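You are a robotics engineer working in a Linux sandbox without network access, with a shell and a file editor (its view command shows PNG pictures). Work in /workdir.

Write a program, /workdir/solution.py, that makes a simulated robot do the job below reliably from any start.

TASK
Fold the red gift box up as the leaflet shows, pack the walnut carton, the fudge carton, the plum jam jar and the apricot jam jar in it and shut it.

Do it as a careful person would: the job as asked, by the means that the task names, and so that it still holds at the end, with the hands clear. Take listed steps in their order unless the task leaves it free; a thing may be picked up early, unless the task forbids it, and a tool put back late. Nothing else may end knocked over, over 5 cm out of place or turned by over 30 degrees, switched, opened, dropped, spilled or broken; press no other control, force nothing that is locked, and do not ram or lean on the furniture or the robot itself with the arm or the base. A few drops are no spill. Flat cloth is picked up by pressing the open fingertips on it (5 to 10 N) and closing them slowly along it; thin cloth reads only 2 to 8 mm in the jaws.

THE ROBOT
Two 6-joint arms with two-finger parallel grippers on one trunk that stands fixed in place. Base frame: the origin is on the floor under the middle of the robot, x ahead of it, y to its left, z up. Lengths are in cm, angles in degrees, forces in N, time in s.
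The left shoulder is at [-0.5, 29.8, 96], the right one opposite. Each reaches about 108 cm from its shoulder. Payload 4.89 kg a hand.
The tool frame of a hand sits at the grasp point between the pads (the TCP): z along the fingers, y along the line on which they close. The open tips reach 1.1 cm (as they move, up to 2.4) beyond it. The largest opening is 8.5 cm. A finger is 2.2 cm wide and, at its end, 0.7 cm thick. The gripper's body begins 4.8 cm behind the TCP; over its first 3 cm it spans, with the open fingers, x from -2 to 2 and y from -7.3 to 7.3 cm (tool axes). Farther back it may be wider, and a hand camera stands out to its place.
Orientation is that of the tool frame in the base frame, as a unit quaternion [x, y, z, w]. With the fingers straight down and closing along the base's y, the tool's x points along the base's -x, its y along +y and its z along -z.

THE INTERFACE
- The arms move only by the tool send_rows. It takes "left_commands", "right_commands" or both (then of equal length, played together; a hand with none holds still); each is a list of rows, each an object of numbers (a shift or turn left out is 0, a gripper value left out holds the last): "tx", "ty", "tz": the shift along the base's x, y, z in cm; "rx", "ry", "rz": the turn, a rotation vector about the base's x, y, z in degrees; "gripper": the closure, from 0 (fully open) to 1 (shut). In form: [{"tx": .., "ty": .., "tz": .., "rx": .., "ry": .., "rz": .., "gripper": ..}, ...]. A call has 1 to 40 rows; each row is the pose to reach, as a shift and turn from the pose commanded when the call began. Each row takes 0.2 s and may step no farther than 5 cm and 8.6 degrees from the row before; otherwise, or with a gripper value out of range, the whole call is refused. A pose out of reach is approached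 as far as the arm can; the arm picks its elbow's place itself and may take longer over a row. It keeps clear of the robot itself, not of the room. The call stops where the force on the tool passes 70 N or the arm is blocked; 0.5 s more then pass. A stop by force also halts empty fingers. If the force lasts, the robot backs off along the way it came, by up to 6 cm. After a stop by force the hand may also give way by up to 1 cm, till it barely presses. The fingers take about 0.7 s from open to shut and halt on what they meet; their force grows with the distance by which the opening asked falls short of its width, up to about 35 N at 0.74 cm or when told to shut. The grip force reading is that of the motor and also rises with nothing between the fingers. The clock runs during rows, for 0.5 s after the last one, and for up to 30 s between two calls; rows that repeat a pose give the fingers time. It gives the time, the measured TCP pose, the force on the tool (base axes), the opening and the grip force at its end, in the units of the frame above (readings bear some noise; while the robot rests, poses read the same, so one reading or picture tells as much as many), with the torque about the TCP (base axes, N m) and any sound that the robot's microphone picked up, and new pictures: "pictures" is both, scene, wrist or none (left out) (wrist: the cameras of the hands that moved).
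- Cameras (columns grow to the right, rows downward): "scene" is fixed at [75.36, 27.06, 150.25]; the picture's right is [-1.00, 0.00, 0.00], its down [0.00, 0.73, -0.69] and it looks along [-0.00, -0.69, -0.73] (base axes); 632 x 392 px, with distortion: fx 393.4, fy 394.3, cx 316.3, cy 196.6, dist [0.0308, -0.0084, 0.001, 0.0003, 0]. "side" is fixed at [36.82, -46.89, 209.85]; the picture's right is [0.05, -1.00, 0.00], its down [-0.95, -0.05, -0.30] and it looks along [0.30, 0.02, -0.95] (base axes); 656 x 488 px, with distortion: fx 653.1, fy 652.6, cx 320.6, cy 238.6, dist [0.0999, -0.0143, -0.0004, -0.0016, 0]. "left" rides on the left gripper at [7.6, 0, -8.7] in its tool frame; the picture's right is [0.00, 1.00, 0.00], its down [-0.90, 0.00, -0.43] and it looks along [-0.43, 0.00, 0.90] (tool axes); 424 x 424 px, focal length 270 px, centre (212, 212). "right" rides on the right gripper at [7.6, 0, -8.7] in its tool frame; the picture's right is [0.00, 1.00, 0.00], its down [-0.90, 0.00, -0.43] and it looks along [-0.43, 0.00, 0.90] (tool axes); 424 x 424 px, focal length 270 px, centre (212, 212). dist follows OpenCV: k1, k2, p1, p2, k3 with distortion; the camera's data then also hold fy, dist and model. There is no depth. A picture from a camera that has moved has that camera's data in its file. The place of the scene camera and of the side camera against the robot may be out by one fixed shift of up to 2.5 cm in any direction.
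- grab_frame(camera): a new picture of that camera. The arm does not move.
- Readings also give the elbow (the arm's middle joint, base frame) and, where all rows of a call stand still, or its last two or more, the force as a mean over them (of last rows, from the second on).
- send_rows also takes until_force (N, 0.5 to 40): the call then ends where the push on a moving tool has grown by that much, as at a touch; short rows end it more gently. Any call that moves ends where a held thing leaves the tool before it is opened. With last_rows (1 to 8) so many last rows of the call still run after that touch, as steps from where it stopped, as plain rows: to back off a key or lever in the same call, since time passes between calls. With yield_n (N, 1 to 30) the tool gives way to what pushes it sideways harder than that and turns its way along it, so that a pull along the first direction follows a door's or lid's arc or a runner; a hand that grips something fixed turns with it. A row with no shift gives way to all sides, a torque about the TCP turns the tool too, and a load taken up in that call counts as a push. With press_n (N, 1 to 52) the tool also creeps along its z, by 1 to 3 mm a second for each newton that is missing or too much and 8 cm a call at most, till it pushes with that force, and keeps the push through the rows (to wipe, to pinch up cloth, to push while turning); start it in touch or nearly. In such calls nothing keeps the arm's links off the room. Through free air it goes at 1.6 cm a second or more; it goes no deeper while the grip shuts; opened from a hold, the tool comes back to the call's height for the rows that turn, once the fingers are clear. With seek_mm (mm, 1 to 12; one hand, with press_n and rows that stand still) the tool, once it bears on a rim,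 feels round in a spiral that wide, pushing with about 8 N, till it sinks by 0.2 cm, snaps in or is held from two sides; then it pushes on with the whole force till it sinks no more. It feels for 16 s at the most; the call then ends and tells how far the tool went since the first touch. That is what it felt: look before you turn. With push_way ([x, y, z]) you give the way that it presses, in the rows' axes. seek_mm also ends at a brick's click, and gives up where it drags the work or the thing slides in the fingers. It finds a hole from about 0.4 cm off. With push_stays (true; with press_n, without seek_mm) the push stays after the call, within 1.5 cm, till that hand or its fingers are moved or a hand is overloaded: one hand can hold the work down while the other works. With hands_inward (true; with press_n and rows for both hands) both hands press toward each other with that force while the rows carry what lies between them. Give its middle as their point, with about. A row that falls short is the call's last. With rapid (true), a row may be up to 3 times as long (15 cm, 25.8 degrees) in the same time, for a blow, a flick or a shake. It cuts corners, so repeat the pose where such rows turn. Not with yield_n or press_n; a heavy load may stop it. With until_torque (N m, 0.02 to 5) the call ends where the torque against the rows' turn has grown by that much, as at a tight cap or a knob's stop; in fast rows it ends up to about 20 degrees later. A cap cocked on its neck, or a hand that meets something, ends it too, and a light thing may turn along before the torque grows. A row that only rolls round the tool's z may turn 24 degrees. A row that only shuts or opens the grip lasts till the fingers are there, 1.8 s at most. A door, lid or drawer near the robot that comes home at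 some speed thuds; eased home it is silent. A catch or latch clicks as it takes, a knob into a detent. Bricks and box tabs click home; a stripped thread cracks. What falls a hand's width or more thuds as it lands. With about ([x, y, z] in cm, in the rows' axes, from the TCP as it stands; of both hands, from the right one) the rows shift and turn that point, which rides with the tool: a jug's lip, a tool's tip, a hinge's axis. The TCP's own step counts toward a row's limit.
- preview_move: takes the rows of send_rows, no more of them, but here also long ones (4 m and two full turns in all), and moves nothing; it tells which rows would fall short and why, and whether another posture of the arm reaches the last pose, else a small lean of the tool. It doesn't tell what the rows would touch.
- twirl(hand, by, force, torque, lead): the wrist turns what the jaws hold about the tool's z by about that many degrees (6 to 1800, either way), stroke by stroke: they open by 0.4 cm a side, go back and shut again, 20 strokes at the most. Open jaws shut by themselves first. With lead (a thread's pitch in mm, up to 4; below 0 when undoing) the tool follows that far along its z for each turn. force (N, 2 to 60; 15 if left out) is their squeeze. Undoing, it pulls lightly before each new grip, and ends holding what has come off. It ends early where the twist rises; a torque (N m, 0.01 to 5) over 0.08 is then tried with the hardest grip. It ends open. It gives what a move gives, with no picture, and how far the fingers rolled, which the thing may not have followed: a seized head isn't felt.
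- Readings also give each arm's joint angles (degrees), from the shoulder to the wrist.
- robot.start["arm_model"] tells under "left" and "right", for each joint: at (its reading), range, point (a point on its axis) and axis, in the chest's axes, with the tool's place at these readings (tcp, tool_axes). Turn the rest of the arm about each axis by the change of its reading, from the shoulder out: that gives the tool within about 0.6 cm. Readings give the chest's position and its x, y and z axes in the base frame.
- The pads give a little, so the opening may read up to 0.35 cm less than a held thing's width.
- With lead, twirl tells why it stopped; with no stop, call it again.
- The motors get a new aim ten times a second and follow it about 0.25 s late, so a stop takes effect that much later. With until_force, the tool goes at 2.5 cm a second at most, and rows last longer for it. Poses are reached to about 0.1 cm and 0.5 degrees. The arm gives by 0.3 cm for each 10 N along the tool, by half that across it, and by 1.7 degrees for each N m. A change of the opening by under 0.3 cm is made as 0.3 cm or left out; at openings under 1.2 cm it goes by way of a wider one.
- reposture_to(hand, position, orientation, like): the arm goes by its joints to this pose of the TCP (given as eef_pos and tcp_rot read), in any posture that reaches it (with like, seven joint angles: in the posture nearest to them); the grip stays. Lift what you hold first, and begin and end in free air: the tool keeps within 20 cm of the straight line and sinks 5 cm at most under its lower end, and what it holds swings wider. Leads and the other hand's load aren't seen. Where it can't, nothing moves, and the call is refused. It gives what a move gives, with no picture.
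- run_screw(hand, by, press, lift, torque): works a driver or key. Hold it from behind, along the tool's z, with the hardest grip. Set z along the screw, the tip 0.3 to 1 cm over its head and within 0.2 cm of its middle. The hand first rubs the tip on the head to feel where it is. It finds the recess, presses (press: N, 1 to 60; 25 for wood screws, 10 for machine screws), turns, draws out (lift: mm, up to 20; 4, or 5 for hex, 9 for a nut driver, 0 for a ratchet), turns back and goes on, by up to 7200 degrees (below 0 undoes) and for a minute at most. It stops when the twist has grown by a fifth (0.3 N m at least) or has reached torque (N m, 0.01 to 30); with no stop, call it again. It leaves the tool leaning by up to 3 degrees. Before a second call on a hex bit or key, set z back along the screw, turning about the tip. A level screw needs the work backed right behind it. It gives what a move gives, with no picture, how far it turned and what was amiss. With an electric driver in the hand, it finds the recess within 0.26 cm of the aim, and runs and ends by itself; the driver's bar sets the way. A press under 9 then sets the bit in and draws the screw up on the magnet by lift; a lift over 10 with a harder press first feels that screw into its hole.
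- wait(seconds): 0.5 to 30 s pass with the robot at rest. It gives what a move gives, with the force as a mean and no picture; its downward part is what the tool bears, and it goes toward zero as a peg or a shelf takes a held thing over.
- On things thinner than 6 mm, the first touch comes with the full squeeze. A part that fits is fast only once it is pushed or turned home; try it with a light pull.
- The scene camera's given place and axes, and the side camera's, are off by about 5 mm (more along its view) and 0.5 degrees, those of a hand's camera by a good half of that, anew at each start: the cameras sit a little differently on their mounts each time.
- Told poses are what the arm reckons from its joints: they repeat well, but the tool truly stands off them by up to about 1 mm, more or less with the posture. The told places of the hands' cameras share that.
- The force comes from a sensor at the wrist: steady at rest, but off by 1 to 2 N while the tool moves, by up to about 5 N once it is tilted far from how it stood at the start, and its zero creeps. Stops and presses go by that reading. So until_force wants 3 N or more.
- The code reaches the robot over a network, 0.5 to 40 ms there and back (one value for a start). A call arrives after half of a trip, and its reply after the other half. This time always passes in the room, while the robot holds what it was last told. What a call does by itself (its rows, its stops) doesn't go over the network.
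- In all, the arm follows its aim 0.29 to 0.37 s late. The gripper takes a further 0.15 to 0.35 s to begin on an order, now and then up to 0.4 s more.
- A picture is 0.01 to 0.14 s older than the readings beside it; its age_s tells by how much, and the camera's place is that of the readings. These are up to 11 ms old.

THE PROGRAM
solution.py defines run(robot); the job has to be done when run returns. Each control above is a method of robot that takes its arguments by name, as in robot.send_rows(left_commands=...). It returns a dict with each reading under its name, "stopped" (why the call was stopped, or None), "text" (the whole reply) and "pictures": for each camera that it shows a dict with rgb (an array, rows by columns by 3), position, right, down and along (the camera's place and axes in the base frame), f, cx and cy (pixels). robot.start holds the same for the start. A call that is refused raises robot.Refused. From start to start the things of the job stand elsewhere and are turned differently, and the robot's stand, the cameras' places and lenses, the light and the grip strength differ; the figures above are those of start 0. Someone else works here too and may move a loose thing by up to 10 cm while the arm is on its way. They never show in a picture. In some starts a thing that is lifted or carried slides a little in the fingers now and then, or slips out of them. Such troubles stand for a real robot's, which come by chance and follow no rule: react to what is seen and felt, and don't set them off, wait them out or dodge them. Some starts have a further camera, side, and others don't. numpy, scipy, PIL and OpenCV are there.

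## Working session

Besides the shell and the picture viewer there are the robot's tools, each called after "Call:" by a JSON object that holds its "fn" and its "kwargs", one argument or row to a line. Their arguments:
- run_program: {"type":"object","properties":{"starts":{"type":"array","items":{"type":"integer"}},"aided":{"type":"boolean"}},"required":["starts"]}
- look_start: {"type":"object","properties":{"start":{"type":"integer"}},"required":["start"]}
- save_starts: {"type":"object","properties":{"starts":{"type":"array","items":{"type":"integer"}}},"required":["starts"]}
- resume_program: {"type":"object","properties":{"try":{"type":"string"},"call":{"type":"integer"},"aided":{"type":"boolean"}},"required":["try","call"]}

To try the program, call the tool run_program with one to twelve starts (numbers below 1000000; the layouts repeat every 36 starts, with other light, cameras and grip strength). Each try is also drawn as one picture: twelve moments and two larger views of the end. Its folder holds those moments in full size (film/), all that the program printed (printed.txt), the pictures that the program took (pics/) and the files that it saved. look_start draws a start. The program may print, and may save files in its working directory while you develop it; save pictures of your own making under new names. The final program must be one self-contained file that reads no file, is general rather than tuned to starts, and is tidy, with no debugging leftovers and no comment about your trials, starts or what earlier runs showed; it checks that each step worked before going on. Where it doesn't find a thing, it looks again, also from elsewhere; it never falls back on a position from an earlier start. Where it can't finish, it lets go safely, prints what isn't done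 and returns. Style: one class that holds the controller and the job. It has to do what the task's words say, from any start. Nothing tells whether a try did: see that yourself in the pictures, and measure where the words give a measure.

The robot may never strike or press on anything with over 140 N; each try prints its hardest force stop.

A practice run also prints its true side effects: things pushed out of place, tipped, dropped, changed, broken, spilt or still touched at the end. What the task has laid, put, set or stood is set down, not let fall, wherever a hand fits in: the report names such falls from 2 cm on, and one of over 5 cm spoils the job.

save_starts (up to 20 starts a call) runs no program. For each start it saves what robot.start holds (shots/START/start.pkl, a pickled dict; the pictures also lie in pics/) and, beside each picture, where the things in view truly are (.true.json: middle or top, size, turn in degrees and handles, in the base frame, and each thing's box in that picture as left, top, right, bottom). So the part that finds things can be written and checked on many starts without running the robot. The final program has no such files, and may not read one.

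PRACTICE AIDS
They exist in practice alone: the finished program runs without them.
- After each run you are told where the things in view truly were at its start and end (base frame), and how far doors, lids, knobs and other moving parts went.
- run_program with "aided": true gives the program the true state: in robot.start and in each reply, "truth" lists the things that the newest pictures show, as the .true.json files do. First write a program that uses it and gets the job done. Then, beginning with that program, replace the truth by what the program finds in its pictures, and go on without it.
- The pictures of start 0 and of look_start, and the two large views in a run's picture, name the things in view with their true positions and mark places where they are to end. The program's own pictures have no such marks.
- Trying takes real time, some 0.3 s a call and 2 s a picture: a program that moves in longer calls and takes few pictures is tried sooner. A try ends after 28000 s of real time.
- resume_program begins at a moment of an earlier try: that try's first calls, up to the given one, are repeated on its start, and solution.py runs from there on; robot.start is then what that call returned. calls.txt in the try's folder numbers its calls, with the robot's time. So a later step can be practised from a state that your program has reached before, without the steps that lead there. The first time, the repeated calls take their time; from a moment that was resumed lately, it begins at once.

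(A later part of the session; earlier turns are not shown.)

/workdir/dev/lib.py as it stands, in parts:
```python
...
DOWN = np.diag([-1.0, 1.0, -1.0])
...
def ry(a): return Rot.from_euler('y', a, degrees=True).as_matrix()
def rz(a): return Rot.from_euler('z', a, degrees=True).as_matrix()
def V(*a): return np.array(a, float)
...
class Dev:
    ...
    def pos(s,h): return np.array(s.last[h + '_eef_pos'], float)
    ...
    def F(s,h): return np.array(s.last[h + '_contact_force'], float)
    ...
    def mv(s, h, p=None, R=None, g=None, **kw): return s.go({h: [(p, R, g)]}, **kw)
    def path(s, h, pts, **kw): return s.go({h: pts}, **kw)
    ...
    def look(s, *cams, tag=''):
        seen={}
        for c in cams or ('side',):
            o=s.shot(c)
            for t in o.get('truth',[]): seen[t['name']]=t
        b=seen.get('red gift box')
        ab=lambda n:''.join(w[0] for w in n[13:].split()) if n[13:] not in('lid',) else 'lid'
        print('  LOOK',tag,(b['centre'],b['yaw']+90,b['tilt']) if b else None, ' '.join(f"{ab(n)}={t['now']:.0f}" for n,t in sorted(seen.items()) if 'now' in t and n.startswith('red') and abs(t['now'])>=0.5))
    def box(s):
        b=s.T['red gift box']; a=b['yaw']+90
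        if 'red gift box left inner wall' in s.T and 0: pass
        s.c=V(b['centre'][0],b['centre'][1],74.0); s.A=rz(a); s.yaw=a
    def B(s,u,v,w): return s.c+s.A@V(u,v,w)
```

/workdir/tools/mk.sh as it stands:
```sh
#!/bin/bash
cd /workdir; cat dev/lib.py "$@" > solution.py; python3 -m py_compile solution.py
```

Call:
{"fn": "run_program", "kwargs": {
  "starts": [0],
  "aided": true
}}

```text
start 0: the program ran to its end; ended at 105 s after 60 calls; force stops 0; side effects: gift is still touched; picture: runs/005_start0/film.png
truly, at the start (base frame, cm): red gift box middle [74.7, -34.1, 74.1], turned -83.0 degrees; walnut carton middle [88.1, -9.5, 75.1], turned -63.0 degrees; red gift box inside top [75.1, -34.0, 74.3], turned -83.0 degrees; fudge carton middle [88.9, -53.5, 75.1], turned -94.0 degrees; plum jam jar middle [70.1, -4.7, 76.0], turned -65.0 degrees; apricot jam jar middle [82.2, -64.0, 76.0], turned -72.0 degrees; jar lid middle [72.5, 12.0, 75.3], turned 0.0 degrees; red gift box right front ear middle [67.0, -47.4, 74.1], turned to -0.0 degrees (shut 90.0, open 0.0); red gift box left inner wall middle [72.0, -13.9, 74.1], turned to 0.0 degrees (shut 90.0, open 0.0); red gift box left wall top middle [72.5, -17.4, 74.1], turned to 0.0 degrees (shut 90.0, open 0.0); red gift box left front ear middle [63.8, -23.1, 74.1], turned to -0.0 degrees (shut 90.0, open 0.0); red gift box front wall middle [65.3, -35.3, 74.1], turned to 0.0 degrees (shut 90.0, open 0.0); red gift box right wall top middle [76.9, -50.7, 74.1], turned to 0.0 degrees (shut 90.0, open 0.0); red gift box right outer wall middle [76.4, -47.1, 74.1], turned to 0.0 degrees (shut 90.0, open 0.0); red gift box right inner wall middle [77.3, -54.3, 74.1],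 turned to 0.0 degrees (shut 90.0, open 0.0); red gift box left outer wall middle [73.0, -21.0, 74.1], turned to 0.0 degrees (shut 90.0, open 0.0)
truly, at the end (base frame, cm): red gift box middle [74.7, -34.1, 74.1], turned -83.0 degrees; walnut carton middle [88.1, -9.5, 75.1], turned -63.0 degrees; red gift box inside top [75.1, -34.0, 74.3], turned -83.0 degrees; fudge carton middle [88.9, -53.5, 75.1], turned -94.0 degrees; plum jam jar middle [70.1, -4.7, 76.0], turned -65.0 degrees; apricot jam jar middle [82.2, -64.0, 76.0], turned -72.0 degrees; red gift box left outer wall middle [73.0, -21.0, 74.1], turned to 0.0 degrees (shut 90.0, open 0.0); red gift box left back ear middle [82.3, -20.7, 74.2], turned to 0.0 degrees (shut 90.0, open 0.0); red gift box front wall middle [65.4, -35.3, 74.2], turned to 0.0 degrees (shut 90.0, open 0.0); red gift box left wall top middle [72.5, -17.4, 74.2], turned to -0.0 degrees (shut 90.0, open 0.0); red gift box back wall middle [84.1, -32.9, 74.1], turned to 0.0 degrees (shut 90.0, open 0.0); red gift box right front ear middle [67.1, -47.4, 74.2], turned to -0.0 degrees (shut 90.0, open 0.0); red gift box left front ear middle [63.9, -23.2, 74.2], turned to 0.0 degrees (shut 90.0, open 0.0); red gift box left inner wall middle [72.1, -13.9, 74.2], turned to -0.0 degrees (shut 90.0, open 0.0); red gift box right outer wall middle [76.4, -47.1, 74.1], turned to 0.0 degrees (shut 90.0, open 0.0); red gift box left lid wing middle [91.9, -20.6, 74.1], turned to 0.0 degrees (shut 90.0, open 0.0)
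truly, parts that move: red gift box right front ear turns from 90 (shut) to 0 (open) degrees: -0 at the start, -0 to -0 on the way, -0 at the end; red gift box left inner wall turns from 90 (shut) to 0 (open) degrees: 0 at the start, 0 to 0 on the way, -0 at the end; red gift box left wall top turns from 90 (shut) to 0 (open) degrees: 0 at the start, 0 to 0 on the way, -0 at the end; red gift box left front ear turns from 90 (shut) to 0 (open) degrees: -0 at the start, -0 to -0 on the way, 0 at the end; red gift box front wall turns from 90 (shut) to 0 (open) degrees: 0 at the start, 0 to 0 on the way, 0 at the end; red gift box right wall top turns from 90 (shut) to 0 (open) degrees: 0 at the start, 0 to 0 on the way, -0 at the end; red gift box right outer wall turns from 90 (shut) to 0 (open) degrees: 0 at the start, 0 to 0 on the way, 0 at the end; red gift box right inner wall turns from 90 (shut) to 0 (open) degrees: 0 at the start, 0 to 0 on the way, -0 at the end
[('0', np.float64(2.42), 0.6, 0.0), ('y15', np.float64(2.63), 0.1, 0.0), ('y30', np.float64(2.66), 0.0, 0.0), ('y45', np.float64(2.52), 0.1, 0.0), ('x15', np.float64(2.45), 0.9, 0.0), ('x30', np.float64(2.33), 0.6, 0.0), ('x45', np.float64(2.05), 1.3, 0.0), ('g.75', np.float64(2.44), 1.0, 2.08), ('g.5', np.float64(2.24), 1.1, 4.28), ('g.25', np.float64(1.84), 0.8, 6.4), ('g0', np.float64(1.43), 0.8, 8.52)]
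#36 t=70.3 l: p=[ 75.19 -27.44  77.16] err=[-0.04 -0.02 -0.04] F=[-1.2  0.3 -0.3] gap=0.0  
#37 t=72.6 l: p=[ 75.18 -27.44  76.7 ] err=[0. 0. 0.] F=[-3.9  2.5 15.2] gap=0.0  
#38 t=76.3 r: p=[ 61.31 -41.74  76.49] err=[-0.03  0.05 -0.01] F=[-0.6  0.   0.1] gap=0.0  
#39 t=79.5 r: p=[ 62.38 -41.62  76.66] err=[0. 0. 0.] F=[ 0.2 -0.3  3.8] gap=0.0 STOP:stopped in row 13 (right hand): the force on the tool changed by as much as 
contact [-13.14  -5.96   2.66]
#40 t=80.6 r: p=[ 62.44 -41.62  76.85] err=[-0.05  0.02 -0.19] F=[-0.3 -0.2 -0.3] gap=0.0  
  LOOK 5 ([74.7, -34.1, 74.1], 7.0, 0) 
#42 t=81.7 r: p=[ 62.5  -41.65  77.4 ] err=[-0.06 -0.01 -0.18] F=[-0.3  0.3 -0.3] gap=0.0  
  LOOK 10 ([74.7, -34.1, 74.1], 7.0, 0) 
#44 t=83.3 r: p=[ 62.78 -41.63  78.44] err=[-0.06 -0.03 -0.19] F=[-0.5  0.1 -0.3] gap=0.0  
  LOOK 20 ([74.7, -34.1, 74.1], 7.0, 0) 
#46 t=84.8 r: p=[ 63.26 -41.57  79.42] err=[-0.03 -0.02 -0.19] F=[-0.2 -0.1 -0.6] gap=0.0  
  LOOK 30 ([74.7, -34.1, 74.1], 7.0, 0) 
#48 t=86.6 r: p=[ 64.2  -41.45  80.39] err=[-0.07 -0.02 -0.17] F=[-0.6  0.1 -0.2] gap=0.0  
  LOOK 45 ([74.7, -34.1, 74.1], 7.0, 0) 
#50 t=88.3 r: p=[ 65.53 -41.3   80.88] err=[-0.02 -0.03 -0.19] F=[-0.3 -0.1  0.1] gap=0.0  
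  LOOK 60 ([74.7, -34.1, 74.1], 7.0, 0) 
#52 t=90.3 r: p=[ 66.96 -41.09  80.96] err=[-0.08 -0.   -0.19] F=[ 0.  -0.1 -0.6] gap=0.0  
  LOOK 75 ([74.7, -34.1, 74.1], 7.0, 0) 
#54 t=92.3 r: p=[ 68.56 -40.93  80.68] err=[-0.07 -0.04 -0.17] F=[-0.4  0.4 -0.4] gap=0.0  
  LOOK 90 ([74.7, -34.1, 74.1], 7.0, 0) 
#56 t=94.8 r: p=[ 60.54 -41.88  80.88] err=[-0.    0.   -0.12] F=[ 0.2  0.5 -0.4] gap=0.0  
  LOOK  ([74.7, -34.1, 74.1], 7.0, 0) 
  LOOK  ([74.7, -34.1, 74.1], 7.0, 0)
```

```bash
cd /workdir
cat > dev/e4.py <<'E'
def run(robot):
    d = Dev(robot); d.box(); R='right'; L='left'
    RL=rz(-60)@ry(-45)@DOWN@rz(0)
    t=d.B(2,5,0.3)
    d.path(L,[(V(62,-10,95),RL,1.0),(t-2.4*RL[:,2]+V(0,0,5),RL),(t-2.4*RL[:,2]+V(0,0,1.2),RL)],quiet=True)
    d.path(L,[(None,None)]*8,press_n=15,push_way=[0,0,-1],push_stays=True)
    Rr=d.A@DOWN
    v=-6
    d.path(R,[(d.B(-14.6,v,12),Rr,1.0),(d.B(-14.6,v,2.47),Rr)],quiet=True)
    d.mv(R,d.B(-12.5,v,2.47),until_force=4,step=0.05)
    q=d.A.T@(d.pos(R)-d.c); print('contact',q)
    r=-6.15-q[0]-1.1-0.05
    for a in (5,10,20,30,45,60,75,90):
        d.mv(R,d.B(-6.15-r*np.cos(np.radians(a))-1.1,v,2.47+r*np.sin(np.radians(a))*min(1,1.15-a/200)),step=0.3); d.look('side',tag=a)
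    d.path(R,[(d.B(-15,v,7),Rr)],step=1); d.look('side','right')
    robot.wait(seconds=10); d.look('side')
E
tools/mk.sh dev/e4.py
```

```text
(no output)
```

Call:
{"fn": "run_program", "kwargs": {
  "starts": [0],
  "aided": true
}}

```text
start 0: the program ran to its end; ended at 40 s after 25 calls; force stops 0; side effects: gift is still touched; picture: runs/006_start0/film.png
truly, at the start (base frame, cm): red gift box middle [74.7, -34.1, 74.1], turned -83.0 degrees; walnut carton middle [88.1, -9.5, 75.1], turned -63.0 degrees; red gift box inside top [75.1, -34.0, 74.3], turned -83.0 degrees; fudge carton middle [88.9, -53.5, 75.1], turned -94.0 degrees; plum jam jar middle [70.1, -4.7, 76.0], turned -65.0 degrees; apricot jam jar middle [82.2, -64.0, 76.0], turned -72.0 degrees; jar lid middle [72.5, 12.0, 75.3], turned 0.0 degrees; red gift box right front ear middle [67.0, -47.4, 74.1], turned to -0.0 degrees (shut 90.0, open 0.0); red gift box left inner wall middle [72.0, -13.9, 74.1], turned to 0.0 degrees (shut 90.0, open 0.0); red gift box left wall top middle [72.5, -17.4, 74.1], turned to 0.0 degrees (shut 90.0, open 0.0); red gift box left front ear middle [63.8, -23.1, 74.1], turned to -0.0 degrees (shut 90.0, open 0.0); red gift box front wall middle [65.3, -35.3, 74.1], turned to 0.0 degrees (shut 90.0, open 0.0); red gift box right wall top middle [76.9, -50.7, 74.1], turned to 0.0 degrees (shut 90.0, open 0.0); red gift box right outer wall middle [76.4, -47.1, 74.1], turned to 0.0 degrees (shut 90.0, open 0.0); red gift box right inner wall middle [77.3, -54.3, 74.1], turned to 0.0 degrees (shut 90.0, open 0.0); red gift box left outer wall middle [73.0, -21.0, 74.1], turned to 0.0 degrees (shut 90.0, open 0.0)
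truly, at the end (base frame, cm): red gift box middle [74.8, -34.1, 74.1], turned -82.0 degrees; walnut carton middle [88.1, -9.5, 75.1], turned -63.0 degrees; red gift box inside top [75.2, -34.1, 74.3], turned -82.0 degrees; fudge carton middle [88.9, -53.5, 75.1], turned -94.0 degrees; plum jam jar middle [70.1, -4.7, 76.0], turned -65.0 degrees; apricot jam jar middle [82.2, -64.0, 76.0], turned -72.0 degrees; red gift box left outer wall middle [73.0, -21.1, 74.1], turned to 0.0 degrees (shut 90.0, open 0.0); red gift box left back ear middle [82.3, -20.7, 74.2], turned to 0.0 degrees (shut 90.0, open 0.0); red gift box front wall middle [65.4, -35.4, 74.2], turned to 0.6 degrees (shut 90.0, open 0.0); red gift box left wall top middle [72.5, -17.5, 74.2], turned to -0.0 degrees (shut 90.0, open 0.0); red gift box back wall middle [84.2, -32.8, 74.1], turned to 0.0 degrees (shut 90.0, open 0.0); red gift box right front ear middle [67.2, -47.5, 74.2], turned to -0.0 degrees (shut 90.0, open 0.0); red gift box left front ear middle [63.9, -23.2, 74.2], turned to 0.0 degrees (shut 90.0, open 0.0); red gift box left inner wall middle [72.0, -13.9, 74.2], turned to -0.0 degrees (shut 90.0, open 0.0); red gift box right outer wall middle [76.6, -47.1, 74.1], turned to 0.0 degrees (shut 90.0, open 0.0); red gift box left lid wing middle [91.9, -20.5, 74.1], turned to 0.0 degrees (shut 90.0, open 0.0)
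truly, parts that move: red gift box right front ear turns from 90 (shut) to 0 (open) degrees: -0 at the start, -0 to -0 on the way, -0 at the end; red gift box left inner wall turns from 90 (shut) to 0 (open) degrees: 0 at the start, 0 to 0 on the way, -0 at the end; red gift box left wall top turns from 90 (shut) to 0 (open) degrees: 0 at the start, 0 to 0 on the way, -0 at the end; red gift box left front ear turns from 90 (shut) to 0 (open) degrees: -0 at the start, -0 to -0 on the way, 0 at the end; red gift box front wall turns from 90 (shut) to 0 (open) degrees: 0 at the start, 0 to 2.7 on the way, 0.6 at the end; red gift box right wall top turns from 90 (shut) to 0 (open) degrees: 0 at the start, 0 to 0 on the way, -0 at the end; red gift box right outer wall turns from 90 (shut) to 0 (open) degrees: 0 at the start, 0 to 0 on the way, 0 at the end; red gift box right inner wall turns from 90 (shut) to 0 (open) degrees: 0 at the start, 0 to 0 on the way, 0 at the end
#2 t=6.6 l: p=[ 75.22 -27.44  76.69] err=[0. 0. 0.] F=[-4.1  2.2 15. ] gap=0.0  
#4 t=14.2 r: p=[ 61.78 -41.7   76.54] err=[0. 0. 0.] F=[-0.4  0.1 -0.2] gap=0.0 STOP:stopped in row 22 (right hand): the force on the tool changed by as much as 
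contact [-13.75  -5.97   2.54]
#5 t=15.2 r: p=[ 61.84 -41.72  76.99] err=[-0.02  0.   -0.04] F=[-2.7 -0.6 -0.5] gap=0.0  
  LOOK 5 ([74.8, -34.1, 74.1], 8.0, 0) fw=3
#7 t=16.4 r: p=[ 61.96 -41.71  77.57] err=[ 0.03  0.   -0.02] F=[-0.2  0.4 -0.7] gap=0.0  
  LOOK 10 ([74.8, -34.1, 74.1], 8.0, 0) fw=1
#9 t=17.9 r: p=[ 62.27 -41.65  78.65] err=[ 0.05  0.03 -0.03] F=[ 0.  -0.2  0. ] gap=0.0  
  LOOK 20 ([74.8, -34.1, 74.1], 8.0, 0) fw=1
#11 t=19.5 r: p=[ 62.71 -41.66  79.68] err=[ 0.02 -0.04 -0.01] F=[ 0.   0.2 -0.1] gap=0.0  
  LOOK 30 ([74.8, -34.1, 74.1], 8.0, 0) fw=1
#13 t=21.3 r: p=[ 63.73 -41.5   80.67] err=[ 0.02 -0.01 -0.02] F=[-0.9  0.4 -0.2] gap=0.0  
  LOOK 45 ([74.8, -34.1, 74.1], 8.0, 0) fw=1
#15 t=23.0 r: p=[ 65.08 -41.34  81.15] err=[ 0.05 -0.01 -0.07] F=[-0.3  0.   0.2] gap=0.0  
  LOOK 60 ([74.8, -34.1, 74.1], 8.0, 0) fw=1
#17 t=25.0 r: p=[ 66.6  -41.13  81.3 ] err=[0.02 0.01 0.  ] F=[-0.4 -0.1  0.2] gap=0.0  
  LOOK 75 ([74.8, -34.1, 74.1], 8.0, 0) fw=1
#19 t=26.9 r: p=[ 68.3  -40.93  80.96] err=[ 0.06  0.01 -0.02] F=[-0.2  0.1 -0.7] gap=0.0  
  LOOK 90 ([74.8, -34.1, 74.1], 8.0, 0) fw=1
#21 t=29.3 r: p=[ 60.62 -41.89  80.97] err=[ 0.08 -0.01 -0.03] F=[0.6 0.  0.2] gap=0.0  
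  LOOK  ([74.8, -34.1, 74.1], 8.0, 0) fw=1
  LOOK  ([74.8, -34.1, 74.1], 8.0, 0) fw=1
```

```bash
cd /workdir; cat > dev/e4.py <<'E'
def run(robot):
    d = Dev(robot); d.box(); R='right'; L='left'
    RL=rz(-60)@ry(-45)@DOWN@rz(0)
    t=d.B(4,3,0.3)
    d.path(L,[(V(62,-10,95),RL,1.0),(t-2.4*RL[:,2]+V(0,0,5),RL),(t-2.4*RL[:,2]+V(0,0,1.2),RL)],quiet=True)
    d.path(L,[(None,None)]*8,press_n=20,push_way=[0,0,-1],push_stays=True)
    Rr=d.A@DOWN
    v=3
    d.path(R,[(d.B(-14.6,v,12),Rr,1.0),(d.B(-14.6,v,2.45),Rr),(d.B(-14.0,v,2.45),Rr)],quiet=True)
    way=[float(x) for x in d.A[:,0]]
    d.path(R,[(None,None)]*8,press_n=6,push_way=way)
    q=d.A.T@(d.pos(R)-d.c); print('contact',q)
    for a in range(4):
        d.mv(R,d.pos(R)+V(0,0,0.5),step=0.1,press_n=6,push_way=way); d.look('side',tag=a)
    r=6.5
    for a in (30,45,60,75,90):
        d.mv(R,d.B(-6.15-r*np.cos(np.radians(a))-1.1,v,2.2+r*np.sin(np.radians(a))*min(1,1.15-a/200)),step=0.3); d.look('side',tag=a)
    d.path(R,[(d.B(-15,v,7),Rr)],step=1); d.look('side','right')
    robot.wait(seconds=10); d.look('side')
E
tools/mk.sh dev/e4.py
```

```text
(no output)
```

Call:
{"fn": "run_program", "kwargs": {
  "starts": [0],
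  "aided": true
}}

```text
start 0: the program ran to its end; ended at 41 s after 27 calls; force stops 0; side effects: gift is still touched; picture: runs/007_start0/film.png
truly, at the start (base frame, cm): red gift box middle [74.7, -34.1, 74.1], turned -83.0 degrees; walnut carton middle [88.1, -9.5, 75.1], turned -63.0 degrees; red gift box inside top [75.1, -34.0, 74.3], turned -83.0 degrees; fudge carton middle [88.9, -53.5, 75.1], turned -94.0 degrees; plum jam jar middle [70.1, -4.7, 76.0], turned -65.0 degrees; apricot jam jar middle [82.2, -64.0, 76.0], turned -72.0 degrees; jar lid middle [72.5, 12.0, 75.3], turned 0.0 degrees; red gift box right front ear middle [67.0, -47.4, 74.1], turned to -0.0 degrees (shut 90.0, open 0.0); red gift box left inner wall middle [72.0, -13.9, 74.1], turned to 0.0 degrees (shut 90.0, open 0.0); red gift box left wall top middle [72.5, -17.4, 74.1], turned to 0.0 degrees (shut 90.0, open 0.0); red gift box left front ear middle [63.8, -23.1, 74.1], turned to -0.0 degrees (shut 90.0, open 0.0); red gift box front wall middle [65.3, -35.3, 74.1], turned to 0.0 degrees (shut 90.0, open 0.0); red gift box right wall top middle [76.9, -50.7, 74.1], turned to 0.0 degrees (shut 90.0, open 0.0); red gift box right outer wall middle [76.4, -47.1, 74.1], turned to 0.0 degrees (shut 90.0, open 0.0); red gift box right inner wall middle [77.3, -54.3, 74.1], turned to 0.0 degrees (shut 90.0, open 0.0); red gift box left outer wall middle [73.0, -21.0, 74.1], turned to 0.0 degrees (shut 90.0, open 0.0)
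truly, at the end (base frame, cm): red gift box middle [74.8, -34.1, 74.1], turned -82.0 degrees; walnut carton middle [88.1, -9.5, 75.1], turned -63.0 degrees; red gift box inside top [75.2, -34.1, 74.3], turned -82.0 degrees; fudge carton middle [88.9, -53.5, 75.1], turned -94.0 degrees; plum jam jar middle [70.1, -4.7, 76.0], turned -65.0 degrees; apricot jam jar middle [82.2, -64.0, 76.0], turned -72.0 degrees; red gift box back wall middle [84.1, -32.9, 74.1], turned to 0.0 degrees (shut 90.0, open 0.0); red gift box front wall middle [65.4, -35.3, 74.2], turned to 0.3 degrees (shut 90.0, open 0.0); red gift box left outer wall middle [73.0, -21.1, 74.1], turned to 0.0 degrees (shut 90.0, open 0.0); red gift box left back ear middle [82.4, -20.8, 74.2], turned to 0.0 degrees (shut 90.0, open 0.0); red gift box left front ear middle [63.9, -23.2, 74.2], turned to 0.0 degrees (shut 90.0, open 0.0); red gift box left wall top middle [72.6, -17.5, 74.2], turned to -0.0 degrees (shut 90.0, open 0.0); red gift box lid middle [93.3, -31.7, 74.2], turned to -0.0 degrees (shut 90.0, open 0.0); red gift box left inner wall middle [72.1, -13.9, 74.2], turned to -0.0 degrees (shut 90.0, open 0.0); red gift box left lid wing middle [92.0, -20.6, 74.1], turned to 0.0 degrees (shut 90.0, open 0.0); red gift box right front ear middle [67.1, -47.5, 74.2], turned to -0.0 degrees (shut 90.0, open 0.0)
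truly, parts that move: red gift box right front ear turns from 90 (shut) to 0 (open) degrees: -0 at the start, -0 to -0 on the way, -0 at the end; red gift box left inner wall turns from 90 (shut) to 0 (open) degrees: 0 at the start, 0 to 0 on the way, -0 at the end; red gift box left wall top turns from 90 (shut) to 0 (open) degrees: 0 at the start, 0 to 0 on the way, -0 at the end; red gift box left front ear turns from 90 (shut) to 0 (open) degrees: -0 at the start, -0 to -0 on the way, 0 at the end; red gift box front wall turns from 90 (shut) to 0 (open) degrees: 0 at the start, 0 to 5.9 on the way, 0.3 at the end; red gift box right wall top turns from 90 (shut) to 0 (open) degrees: 0 at the start, 0 to 0 on the way, 0 at the end; red gift box right outer wall turns from 90 (shut) to 0 (open) degrees: 0 at the start, 0 to 0 on the way, 0 at the end; red gift box right inner wall turns from 90 (shut) to 0 (open) degrees: 0 at the start, 0 to 0 on the way, 0 at the end
#2 t=6.8 l: p=[ 77.4  -29.17  76.68] err=[0. 0. 0.] F=[-5.5  3.2 20. ] gap=0.0  
#4 t=12.2 r: p=[ 60.6  -32.82  76.44] err=[0. 0. 0.] F=[-6.5 -1.   1.3] gap=0.0  
contact [-13.84   2.99   2.44]
#5 t=13.9 r: p=[ 60.63 -32.79  76.85] err=[0. 0. 0.] F=[-5.5 -0.7 -0.7] gap=0.0  
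  LOOK 0 ([74.7, -34.1, 74.1], 7.0, 0) fw=4
#7 t=15.7 r: p=[ 60.73 -32.8   77.36] err=[0. 0. 0.] F=[-5.7 -0.8 -1.5] gap=0.0  
  LOOK 1 ([74.7, -34.1, 74.1], 8.0, 0) fw=6
#9 t=17.4 r: p=[ 61.26 -32.74  77.96] err=[0. 0. 0.] F=[-0.1  0.1 -0.3] gap=0.0  
  LOOK 2 ([74.8, -34.1, 74.1], 8.0, 0) 
#11 t=19.2 r: p=[ 62.07 -32.62  78.48] err=[0. 0. 0.] F=[-0.3 -0.2  0.3] gap=0.0  
  LOOK 3 ([74.8, -34.1, 74.1], 8.0, 0) 
#13 t=20.8 r: p=[ 61.56 -32.69  79.43] err=[ 0.01  0.   -0.02] F=[-0.2 -0.1 -0.6] gap=0.0  
  LOOK 30 ([74.8, -34.1, 74.1], 8.0, 0) 
#15 t=22.5 r: p=[ 62.57 -32.55  80.52] err=[-0.01  0.02  0.07] F=[-0.1  0.3 -0.3] gap=0.0  
  LOOK 45 ([74.8, -34.1, 74.1], 8.0, 0) 
#17 t=24.3 r: p=[ 63.92 -32.39  80.98] err=[ 0.01  0.01 -0.  ] F=[-0.4  0.   0.3] gap=0.0  
  LOOK 60 ([74.8, -34.1, 74.1], 8.0, 0) 
#19 t=26.2 r: p=[ 65.47 -32.2   81.06] err=[ 0.    0.01 -0.01] F=[-0.7 -0.2  0.3] gap=0.0  
  LOOK 75 ([74.8, -34.1, 74.1], 8.0, 0) 
#21 t=28.2 r: p=[ 67.13 -32.03  80.7 ] err=[-0.01 -0.02 -0.05] F=[0.  0.2 0.4] gap=0.0  
  LOOK 90 ([74.8, -34.1, 74.1], 8.0, 0) 
#23 t=30.5 r: p=[ 59.43 -32.96  80.99] err=[-0.02 -0.01 -0.01] F=[0.  0.2 0.1] gap=0.0  
  LOOK  ([74.8, -34.1, 74.1], 8.0, 0) 
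  LOOK  ([74.8, -34.1, 74.1], 8.0, 0)
```

```bash
cd /workdir; cat > dev/e4.py <<'E'
def run(robot):
    d = Dev(robot); d.box(); R='right'; L='left'
    RL=rz(-60)@ry(-45)@DOWN@rz(0)
    t=d.B(4,3,0.3)
    d.path(L,[(V(62,-10,95),RL,1.0),(t-2.4*RL[:,2]+V(0,0,5),RL),(t-2.4*RL[:,2]+V(0,0,1.2),RL)],quiet=True)
    d.path(L,[(None,None)]*8,press_n=30,push_way=[0,0,-1],push_stays=True)
    v=3
    way=[float(x) for x in d.A[:,0]]
    for nm,Rr,g,off,tip,f in [('side6',d.A@DOWN,1,1.1,2.42,6),('side12',d.A@DOWN,1,1.1,2.42,12),('pad6',d.A@rz(90)@DOWN,0.5,-2.14,2.24,6),('pad12',d.A@rz(90)@DOWN,0.5,-2.14,2.24,12)]:
        if off<0: Rr=d.A@ry(-0)@rz(90)@DOWN; g=0.75; off=1.04+0.0; tip=2.44; continue
        d.path(R,[(d.B(-13.6-off,v,12),Rr,g),(d.B(-13.6-off,v,tip+.03),Rr),(d.B(-12.9-off,v,tip+.03),Rr)],quiet=True)
        d.path(R,[(None,None)]*8,press_n=f,push_way=way)
        q=d.A.T@(d.pos(R)-d.c); print(nm,'contact',q)
        r=6.55
        pts=[(d.p[R]+d.A@V(r*(1-np.cos(a)),0,r*np.sin(a)*0.9),None) for a in np.radians([4,10,17,24,31,38,45])]
        d.path(R,pts); d.look('side',tag=nm)
        if d.T['red gift box front wall']['now']>20: break
    for a in (45,60,75,90):
        d.mv(R,d.B(-6.15-r*np.cos(np.radians(a))-1.1,v,2.2+r*np.sin(np.radians(a))*min(1,1.15-a/200)),step=0.3); d.look('side',tag=a)
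    d.path(R,[(d.B(-15,v,7),Rr)],step=1); d.look('side','right')
    robot.wait(seconds=10); d.look('side')
E
tools/mk.sh dev/e4.py
```

```text
(no output)
```

Call:
{"fn": "run_program", "kwargs": {
  "starts": [0],
  "aided": true
}}

```text
start 0: the program ran to its end; ended at 43 s after 23 calls; force stops 0; side effects: gift is still touched; picture: runs/008_start0/film.png
truly, at the start (base frame, cm): red gift box middle [74.7, -34.1, 74.1], turned -83.0 degrees; walnut carton middle [88.1, -9.5, 75.1], turned -63.0 degrees; red gift box inside top [75.1, -34.0, 74.3], turned -83.0 degrees; fudge carton middle [88.9, -53.5, 75.1], turned -94.0 degrees; plum jam jar middle [70.1, -4.7, 76.0], turned -65.0 degrees; apricot jam jar middle [82.2, -64.0, 76.0], turned -72.0 degrees; jar lid middle [72.5, 12.0, 75.3], turned 0.0 degrees; red gift box right front ear middle [67.0, -47.4, 74.1], turned to -0.0 degrees (shut 90.0, open 0.0); red gift box left inner wall middle [72.0, -13.9, 74.1], turned to 0.0 degrees (shut 90.0, open 0.0); red gift box left wall top middle [72.5, -17.4, 74.1], turned to 0.0 degrees (shut 90.0, open 0.0); red gift box left front ear middle [63.8, -23.1, 74.1], turned to -0.0 degrees (shut 90.0, open 0.0); red gift box front wall middle [65.3, -35.3, 74.1], turned to 0.0 degrees (shut 90.0, open 0.0); red gift box right wall top middle [76.9, -50.7, 74.1], turned to 0.0 degrees (shut 90.0, open 0.0); red gift box right outer wall middle [76.4, -47.1, 74.1], turned to 0.0 degrees (shut 90.0, open 0.0); red gift box right inner wall middle [77.3, -54.3, 74.1], turned to 0.0 degrees (shut 90.0, open 0.0); red gift box left outer wall middle [73.0, -21.0, 74.1], turned to 0.0 degrees (shut 90.0, open 0.0)
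truly, at the end (base frame, cm): red gift box middle [75.0, -34.1, 74.1], turned -83.0 degrees; walnut carton middle [88.1, -9.5, 75.1], turned -63.0 degrees; red gift box inside top [75.4, -34.1, 74.3], turned -83.0 degrees; fudge carton middle [88.9, -53.5, 75.1], turned -94.0 degrees; plum jam jar middle [70.1, -4.7, 76.0], turned -65.0 degrees; apricot jam jar middle [82.2, -64.0, 76.0], turned -72.0 degrees; red gift box back wall middle [84.4, -32.9, 74.1], turned to 0.0 degrees (shut 90.0, open 0.0); red gift box front wall middle [66.5, -35.2, 76.4], turned to 43.3 degrees (shut 90.0, open 0.0); red gift box left outer wall middle [73.3, -21.1, 74.2], turned to 0.1 degrees (shut 90.0, open 0.0); red gift box left back ear middle [82.6, -20.8, 74.2], turned to 0.0 degrees (shut 90.0, open 0.0); red gift box left front ear middle [65.0, -23.1, 76.3], turned to 0.0 degrees (shut 90.0, open 0.0); red gift box left wall top middle [72.8, -17.5, 74.2], turned to -0.0 degrees (shut 90.0, open 0.0); red gift box lid middle [93.6, -31.7, 74.2], turned to -0.0 degrees (shut 90.0, open 0.0); red gift box left inner wall middle [72.3, -13.9, 74.2], turned to -0.0 degrees (shut 90.0, open 0.0); red gift box left lid wing middle [92.2, -20.6, 74.2], turned to 0.0 degrees (shut 90.0, open 0.0); red gift box right front ear middle [68.2, -47.4, 76.3], turned to -0.0 degrees (shut 90.0, open 0.0)
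truly, parts that move: red gift box right front ear turns from 90 (shut) to 0 (open) degrees: -0 at the start, -0 to -0 on the way, -0 at the end; red gift box left inner wall turns from 90 (shut) to 0 (open) degrees: 0 at the start, 0 to 0 on the way, -0 at the end; red gift box left wall top turns from 90 (shut) to 0 (open) degrees: 0 at the start, 0 to 0 on the way, -0 at the end; red gift box left front ear turns from 90 (shut) to 0 (open) degrees: -0 at the start, -0 to -0 on the way, 0 at the end; red gift box front wall turns from 90 (shut) to 0 (open) degrees: 0 at the start, 0 to 97.3 on the way, 43.3 at the end; red gift box right wall top turns from 90 (shut) to 0 (open) degrees: 0 at the start, 0 to 0 on the way, 0 at the end; red gift box right outer wall turns from 90 (shut) to 0 (open) degrees: 0 at the start, 0 to 0 on the way, 0 at the end; red gift box right inner wall turns from 90 (shut) to 0 (open) degrees: 0 at the start, 0 to 0 on the way, 0 at the end
#2 t=7.0 l: p=[ 77.4  -29.15  76.66] err=[0. 0. 0.] F=[-9.7  5.  31.1] gap=0.0  
#4 t=13.3 r: p=[ 60.57 -32.8   76.42] err=[0. 0. 0.] F=[-6.4 -1.1  2.8] gap=0.0  
side6 contact [-13.87   3.01   2.42]
#5 t=16.3 r: p=[ 62.66 -32.66  80.59] err=[ 0.19 -0.09  0.  ] F=[-0.4 -0.3 -0.2] gap=0.0  
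  LOOK side6 ([74.7, -34.1, 74.1], 7.0, 0) 
#8 t=20.6 r: p=[ 60.65 -32.89  76.43] err=[0. 0. 0.] F=[-9.9 -1.2  4.2] gap=0.0  
side12 contact [-13.8    2.91   2.43]
#9 t=22.7 r: p=[ 62.44 -32.72  80.81] err=[-0.11 -0.06  0.21] F=[-16.6  -3.7   8.9] gap=0.0  
  LOOK side12 ([75.0, -34.1, 74.1], 8.0, 0) fw=41
#11 t=23.6 r: p=[ 62.41 -32.72  80.76] err=[-0.13 -0.15  0.28] F=[-17.   -3.7  10.1] gap=0.0  
  LOOK 45 ([75.0, -34.1, 74.1], 8.0, 0) fw=41
#13 t=25.4 r: p=[ 63.76 -32.52  81.99] err=[-0.13 -0.11  0.97] F=[-22.6  -5.4  26.6] gap=0.0  
  LOOK 60 ([75.0, -34.1, 74.1], 8.0, 0) fw=56
#15 t=27.3 r: p=[ 65.87 -32.25  82.85] err=[ 0.41 -0.04  1.75] F=[-12.8  -2.5  40.1] gap=0.0  
  LOOK 75 ([75.0, -34.1, 74.1], 7.0, 0) fw=77
#17 t=29.3 r: p=[ 68.06 -31.93  82.99] err=[0.92 0.08 2.2 ] F=[ 1.8  0.9 44.8] gap=0.0  
  LOOK 90 ([75.0, -34.1, 74.1], 7.0, 0) fw=97
#19 t=32.6 r: p=[ 59.79 -32.8   81.1 ] err=[0.34 0.15 0.1 ] F=[-0.1  0.1  0. ] gap=0.0  
  LOOK  ([75.0, -34.1, 74.1], 7.0, 0) fw=43
  LOOK  ([75.0, -34.1, 74.1], 7.0, 0) fw=43
```

```bash
cd /workdir
cat > dev/e5.py <<'E'
def run(robot):
    d = Dev(robot); d.look('side'); d.box(); R='right'; L='left'
    Rr=d.A@DOWN; v=-6.5
    def pose(a,r=5.3):
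        a=np.radians(a); u=-6.15-r*np.cos(a)-0.15*np.sin(a); w=0.15+r*np.sin(a)-0.15*np.cos(a)
        return d.B(u-1.1,v,w+2.42)
    for amax,hold in ((90,10),(110,0),(130,0),(130,15),(150,0),(170,0)):
        d.path(R,[(d.B(-15,v,12),Rr),(d.B(-14,v,5),Rr)],quiet=True)
        pts=[(pose(a,4.5),None) for a in (45,60,75,90)]+[(pose(a),None) for a in range(100,amax+1,10)]
        d.path(R,pts,step=1); 
        if hold: robot.wait(seconds=hold)
        d.look('side',tag=f'held {amax}')
        d.path(R,[(d.p[R]+d.A@V(-5,0,3),Rr),(d.B(-15,v,12),Rr)],quiet=True); d.look('side',tag='free')
    robot.wait(seconds=30); d.look('side')
E
tools/mk.sh dev/e5.py
```

```text
(no output)
```

Call:
{"fn": "resume_program", "kwargs": {
  "try": "runs/008_start0",
  "call": 23,
  "aided": true
}}

```text
start 0: the program ran to its end; ended at 140 s after 35 calls; force stops 0; side effects: gift is still touched; picture: runs/009_start0/film.png
truly, at the start (base frame, cm): red gift box middle [74.7, -34.1, 74.1], turned -83.0 degrees; walnut carton middle [88.1, -9.5, 75.1], turned -63.0 degrees; red gift box inside top [75.1, -34.0, 74.3], turned -83.0 degrees; fudge carton middle [88.9, -53.5, 75.1], turned -94.0 degrees; plum jam jar middle [70.1, -4.7, 76.0], turned -65.0 degrees; apricot jam jar middle [82.2, -64.0, 76.0], turned -72.0 degrees; jar lid middle [72.5, 12.0, 75.3], turned 0.0 degrees; red gift box right front ear middle [67.0, -47.4, 74.1], turned to -0.0 degrees (shut 90.0, open 0.0); red gift box left inner wall middle [72.0, -13.9, 74.1], turned to 0.0 degrees (shut 90.0, open 0.0); red gift box left wall top middle [72.5, -17.4, 74.1], turned to 0.0 degrees (shut 90.0, open 0.0); red gift box left front ear middle [63.8, -23.1, 74.1], turned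 to -0.0 degrees (shut 90.0, open 0.0); red gift box front wall middle [65.3, -35.3, 74.1], turned to 0.0 degrees (shut 90.0, open 0.0); red gift box right wall top middle [76.9, -50.7, 74.1], turned to 0.0 degrees (shut 90.0, open 0.0); red gift box right outer wall middle [76.4, -47.1, 74.1], turned to 0.0 degrees (shut 90.0, open 0.0); red gift box right inner wall middle [77.3, -54.3, 74.1], turned to 0.0 degrees (shut 90.0, open 0.0); red gift box left outer wall middle [73.0, -21.0, 74.1], turned to 0.0 degrees (shut 90.0, open 0.0)
truly, at the end (base frame, cm): red gift box middle [76.9, -34.3, 74.1], turned -66.0 degrees; walnut carton middle [88.1, -9.5, 75.1], turned -63.0 degrees; red gift box inside top [77.3, -34.1, 74.3], turned -66.0 degrees; fudge carton middle [94.5, -50.0, 75.1], turned -68.0 degrees; plum jam jar middle [70.1, -4.7, 76.0], turned -65.0 degrees; apricot jam jar middle [82.2, -64.0, 76.0], turned -72.0 degrees; red gift box back wall middle [85.5, -30.4, 74.2], turned to 0.1 degrees (shut 90.0, open 0.0); red gift box left outer wall middle [71.5, -22.3, 74.2], turned to 0.6 degrees (shut 90.0, open 0.0); red gift box left back ear middle [80.3, -19.3, 74.2], turned to 0.5 degrees (shut 90.0, open 0.0); red gift box front wall middle [70.0, -37.4, 77.1], turned to 64.7 degrees (shut 90.0, open 0.0); red gift box left wall top middle [70.0, -19.0, 74.2], turned to -0.2 degrees (shut 90.0, open 0.0); red gift box left front ear middle [65.0, -26.2, 77.0], turned to 0.0 degrees (shut 90.0, open 0.0); red gift box left inner wall middle [68.5, -15.8, 74.2], turned to -0.2 degrees (shut 90.0, open 0.0); red gift box lid middle [94.0, -26.6, 74.2], turned to -0.1 degrees (shut 90.0, open 0.0); red gift box left lid wing middle [89.4, -16.4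, 74.2], turned to 0.0 degrees (shut 90.0, open 0.0); red gift box right front ear middle [75.1, -48.6, 77.0], turned to -0.0 degrees (shut 90.0, open 0.0)
truly, parts that move: red gift box right front ear turns from 90 (shut) to 0 (open) degrees: -0 at the start, -0 to -0 on the way, -0 at the end; red gift box left inner wall turns from 90 (shut) to 0 (open) degrees: 0 at the start, -0.2 to 0 on the way, -0.2 at the end; red gift box left wall top turns from 90 (shut) to 0 (open) degrees: 0 at the start, -0.2 to 0 on the way, -0.2 at the end; red gift box left front ear turns from 90 (shut) to 0 (open) degrees: -0 at the start, -0 to -0 on the way, 0 at the end; red gift box front wall turns from 90 (shut) to 0 (open) degrees: 0 at the start, 0 to 113.8 on the way, 64.7 at the end; red gift box right wall top turns from 90 (shut) to 0 (open) degrees: 0 at the start, -0.2 to 0 on the way, -0.1 at the end; red gift box right outer wall turns from 90 (shut) to 0 (open) degrees: 0 at the start, 0 to 0.8 on the way, 0.8 at the end; red gift box right inner wall turns from 90 (shut) to 0 (open) degrees: 0 at the start, 0 to 0 on the way, 0 at the end
  LOOK  ([75.0, -34.1, 74.1], 7.0, 0) fw=43
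#3 t=47.7 r: p=[ 68.32 -41.44  81.05] err=[-0.13  0.01 -0.02] F=[-2.4 -1.   0.1] gap=0.0  
  LOOK held 90 ([75.0, -34.1, 74.1], 8.0, 0) fw=89
  LOOK free ([75.0, -34.1, 74.1], 8.0, 0) fw=48
#8 t=64.2 r: p=[ 69.97 -41.28  81.7 ] err=[-0.29 -0.05  0.1 ] F=[-9.1 -1.3  2.8] gap=0.0  
  LOOK held 110 ([75.1, -34.1, 74.1], 8.0, 0) fw=105
  LOOK free ([75.1, -34.1, 74.1], 8.0, 0) fw=52
#13 t=70.9 r: p=[ 71.49 -41.16  81.36] err=[-0.37 -0.13  0.63] F=[-16.8  -3.7  14.1] gap=0.0  
  LOOK held 130 ([75.8, -34.3, 74.1], 14.0, 0) fw=107 low=1
  LOOK free ([75.8, -34.3, 74.1], 14.0, 0) fw=56 low=1
#18 t=77.5 r: p=[ 71.47 -41.11  81.11] err=[-0.39 -0.08  0.38] F=[-16.4  -3.   10.7] gap=0.0  
  LOOK held 130 ([75.9, -34.3, 74.1], 15.0, 0) fw=108 low=1
  LOOK free ([75.9, -34.3, 74.1], 15.0, 0) fw=63 low=1
#23 t=100.2 r: p=[ 72.55 -41.11  80.28] err=[-0.53 -0.23  0.93] F=[-23.   -6.3  23.9] gap=0.0  
  LOOK held 150 ([76.5, -34.3, 74.1], 19.0, 0) fw=110 low=1
  LOOK free ([76.5, -34.3, 74.1], 19.0, 0) fw=64 low=1
#28 t=107.8 r: p=[ 73.24 -41.11  78.83] err=[-0.51 -0.31  1.19] F=[-24.4  -7.9  29.5] gap=0.0  
  LOOK held 170 ([77.0, -34.2, 74.1], 24.0, 0) fw=114 lbe=0 low=1 row=1
  LOOK free ([77.0, -34.2, 74.1], 24.0, 0) fw=65 lbe=0 low=1
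  LOOK  ([76.9, -34.3, 74.1], 24.0, 0) fw=65 lbe=0 low=1
```

```bash
cd /workdir
cat > dev/e5.py <<'E'
def run(robot):
    d = Dev(robot); d.look('side'); d.box(); R='right'; L='left'
    Rr=d.A@DOWN; v=-3.5
    def pose(a,r=5.3):
        a=np.radians(a); u=-6.15-r*np.cos(a)-0.15*np.sin(a); w=0.15+r*np.sin(a)-0.15*np.cos(a)
        return d.B(u-1.1,v,w+2.42)
    t0=time.time()
    for amax,hold in ((103,0),(103,0),(103,0),(103,5),(103,10),(103,20),(103,30),(103,60),(103,120)):
        d.path(R,[(d.B(-15,v,12),Rr),(d.B(-14,v,5),Rr)],quiet=True)
        pts=[(pose(a,4.5),None) for a in (45,60,75,90)]+[(pose(amax),None)]
        d.path(R,pts,step=2,quiet=True); 
        f0=robot.wait(seconds=0.5)['right_mean force'] if hold else 0
        while hold>0: o=robot.wait(seconds=min(30,hold)); hold-=30
        d.look('side',tag=f'held {amax} {f0} {o["right_mean force"] if f0 else ""}')
        d.path(R,[(d.p[R]+d.A@V(-5,0,3),Rr),(d.B(-15,v,12),Rr)],quiet=True); d.look('side',tag=f'free t={d.last["time"]} F={d.F(R)}')
    robot.wait(seconds=30); d.look('side'); print(time.time()-t0)
E
tools/mk.sh dev/e5.py
```

```text
(no output)
```

Call:
{"fn": "resume_program", "kwargs": {
  "try": "runs/008_start0",
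  "call": 23,
  "aided": true
}}

```text
start 0: the program ran to its end; ended at 372 s after 64 calls; force stops 0; side effects: gift is still touched; picture: runs/010_start0/film.png
truly, at the start (base frame, cm): red gift box middle [74.7, -34.1, 74.1], turned -83.0 degrees; walnut carton middle [88.1, -9.5, 75.1], turned -63.0 degrees; red gift box inside top [75.1, -34.0, 74.3], turned -83.0 degrees; fudge carton middle [88.9, -53.5, 75.1], turned -94.0 degrees; plum jam jar middle [70.1, -4.7, 76.0], turned -65.0 degrees; apricot jam jar middle [82.2, -64.0, 76.0], turned -72.0 degrees; jar lid middle [72.5, 12.0, 75.3], turned 0.0 degrees; red gift box right front ear middle [67.0, -47.4, 74.1], turned to -0.0 degrees (shut 90.0, open 0.0); red gift box left inner wall middle [72.0, -13.9, 74.1], turned to 0.0 degrees (shut 90.0, open 0.0); red gift box left wall top middle [72.5, -17.4, 74.1], turned to 0.0 degrees (shut 90.0, open 0.0); red gift box left front ear middle [63.8, -23.1, 74.1], turned to -0.0 degrees (shut 90.0, open 0.0); red gift box front wall middle [65.3, -35.3, 74.1], turned to 0.0 degrees (shut 90.0, open 0.0); red gift box right wall top middle [76.9, -50.7, 74.1], turned to 0.0 degrees (shut 90.0, open 0.0); red gift box right outer wall middle [76.4, -47.1, 74.1], turned to 0.0 degrees (shut 90.0, open 0.0); red gift box right inner wall middle [77.3, -54.3, 74.1], turned to 0.0 degrees (shut 90.0, open 0.0); red gift box left outer wall middle [73.0, -21.0, 74.1], turned to 0.0 degrees (shut 90.0, open 0.0)
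truly, at the end (base frame, cm): red gift box middle [75.0, -34.1, 74.1], turned -82.0 degrees; walnut carton middle [88.1, -9.5, 75.1], turned -63.0 degrees; red gift box inside top [75.4, -34.1, 74.3], turned -82.0 degrees; fudge carton middle [88.9, -53.5, 75.1], turned -94.0 degrees; apricot jam jar middle [82.2, -64.0, 76.0], turned -72.0 degrees; red gift box back wall middle [84.4, -32.8, 74.1], turned to 0.0 degrees (shut 90.0, open 0.0); red gift box left outer wall middle [73.2, -21.1, 74.2], turned to 0.1 degrees (shut 90.0, open 0.0); red gift box left back ear middle [82.6, -20.7, 74.2], turned to 0.1 degrees (shut 90.0, open 0.0); red gift box front wall middle [67.3, -35.2, 77.0], turned to 59.3 degrees (shut 90.0, open 0.0); red gift box left wall top middle [72.7, -17.5, 74.2], turned to -0.1 degrees (shut 90.0, open 0.0); red gift box left front ear middle [65.6, -23.1, 76.9], turned to 0.0 degrees (shut 90.0, open 0.0); red gift box right front ear middle [69.0, -47.3, 76.9], turned to -0.0 degrees (shut 90.0, open 0.0); red gift box lid middle [93.6, -31.6, 74.2], turned to -0.0 degrees (shut 90.0, open 0.0); red gift box left inner wall middle [72.2, -14.0, 74.2], turned to -0.1 degrees (shut 90.0, open 0.0); red gift box left lid wing middle [92.1, -20.5, 74.2], turned to 0.0 degrees (shut 90.0, open 0.0); red gift box right back ear middle [85.9, -45.0, 74.2], turned to 0.0 degrees (shut 90.0, open 0.0)
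truly, parts that move: red gift box right front ear turns from 90 (shut) to 0 (open) degrees: -0 at the start, -0 to -0 on the way, -0 at the end; red gift box left inner wall turns from 90 (shut) to 0 (open) degrees: 0 at the start, -0.1 to 0 on the way, -0.1 at the end; red gift box left wall top turns from 90 (shut) to 0 (open) degrees: 0 at the start, -0.1 to 0 on the way, -0.1 at the end; red gift box left front ear turns from 90 (shut) to 0 (open) degrees: -0 at the start, -0 to -0 on the way, 0 at the end; red gift box front wall turns from 90 (shut) to 0 (open) degrees: 0 at the start, 0 to 102 on the way, 59.3 at the end; red gift box right wall top turns from 90 (shut) to 0 (open) degrees: 0 at the start, 0 to 0 on the way, -0 at the end; red gift box right outer wall turns from 90 (shut) to 0 (open) degrees: 0 at the start, 0 to 0 on the way, 0 at the end; red gift box right inner wall turns from 90 (shut) to 0 (open) degrees: 0 at the start, 0 to 0 on the way, 0 at the end
  LOOK  ([75.0, -34.1, 74.1], 7.0, 0) fw=43
  LOOK held 103 0  ([75.0, -34.1, 74.1], 8.0, 0) fw=101
  LOOK free t=48.2 F=[ 0.4  0.2 -0.5] ([75.0, -34.1, 74.1], 8.0, 0) fw=50
  LOOK held 103 0  ([75.0, -34.1, 74.1], 8.0, 0) fw=102
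  LOOK free t=52.8 F=[ 0.4  0.  -0.1] ([75.0, -34.1, 74.1], 8.0, 0) fw=52
  LOOK held 103 0  ([75.0, -34.1, 74.1], 8.0, 0) fw=102
  LOOK free t=57.4 F=[ 0.   0.3 -0.3] ([75.0, -34.1, 74.1], 8.0, 0) fw=54
  LOOK held 103 [-3.49, -1.08, -0.36] [-3.35, -1.2, -0.36] ([75.0, -34.1, 74.1], 8.0, 0) fw=102
  LOOK free t=68.6 F=[ 0.3  0.  -0.1] ([75.0, -34.1, 74.1], 8.0, 0) fw=59
  LOOK held 103 [-3.52, -0.62, -1.08] [-3.46, -0.61, -1.03] ([75.0, -34.1, 74.1], 8.0, 0) fw=102
  LOOK free t=84.8 F=[ 0.2  0.3 -0.2] ([75.0, -34.1, 74.1], 8.0, 0) fw=59
  LOOK held 103 [-2.91, -0.9, -0.82] [-2.71, -0.27, -0.76] ([75.0, -34.1, 74.1], 8.0, 0) fw=102
  LOOK free t=111.0 F=[ 0.3 -0.1 -0.3] ([75.0, -34.1, 74.1], 8.0, 0) fw=59
  LOOK held 103 [-3.24, -0.62, -0.47] [-3.13, -0.62, -0.39] ([75.0, -34.1, 74.1], 8.0, 0) fw=102
  LOOK free t=147.1 F=[ 0.1 -0.1  0. ] ([75.0, -34.1, 74.1], 8.0, 0) fw=59
  LOOK held 103 [-3.34, -0.84, -0.98] [-2.87, -0.65, -0.73] ([75.0, -34.1, 74.1], 8.0, 0) fw=102
  LOOK free t=213.8 F=[0.  0.3 0.1] ([75.0, -34.1, 74.1], 8.0, 0) fw=59
  LOOK held 103 [-3.16, -0.55, -0.95] [-2.84, -0.3, -0.55] ([75.0, -34.1, 74.1], 8.0, 0) fw=102
  LOOK free t=341.6 F=[0.  0.2 0.3] ([75.0, -34.1, 74.1], 8.0, 0) fw=59
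  LOOK  ([75.0, -34.1, 74.1], 8.0, 0) fw=59
197.0680284500122
```

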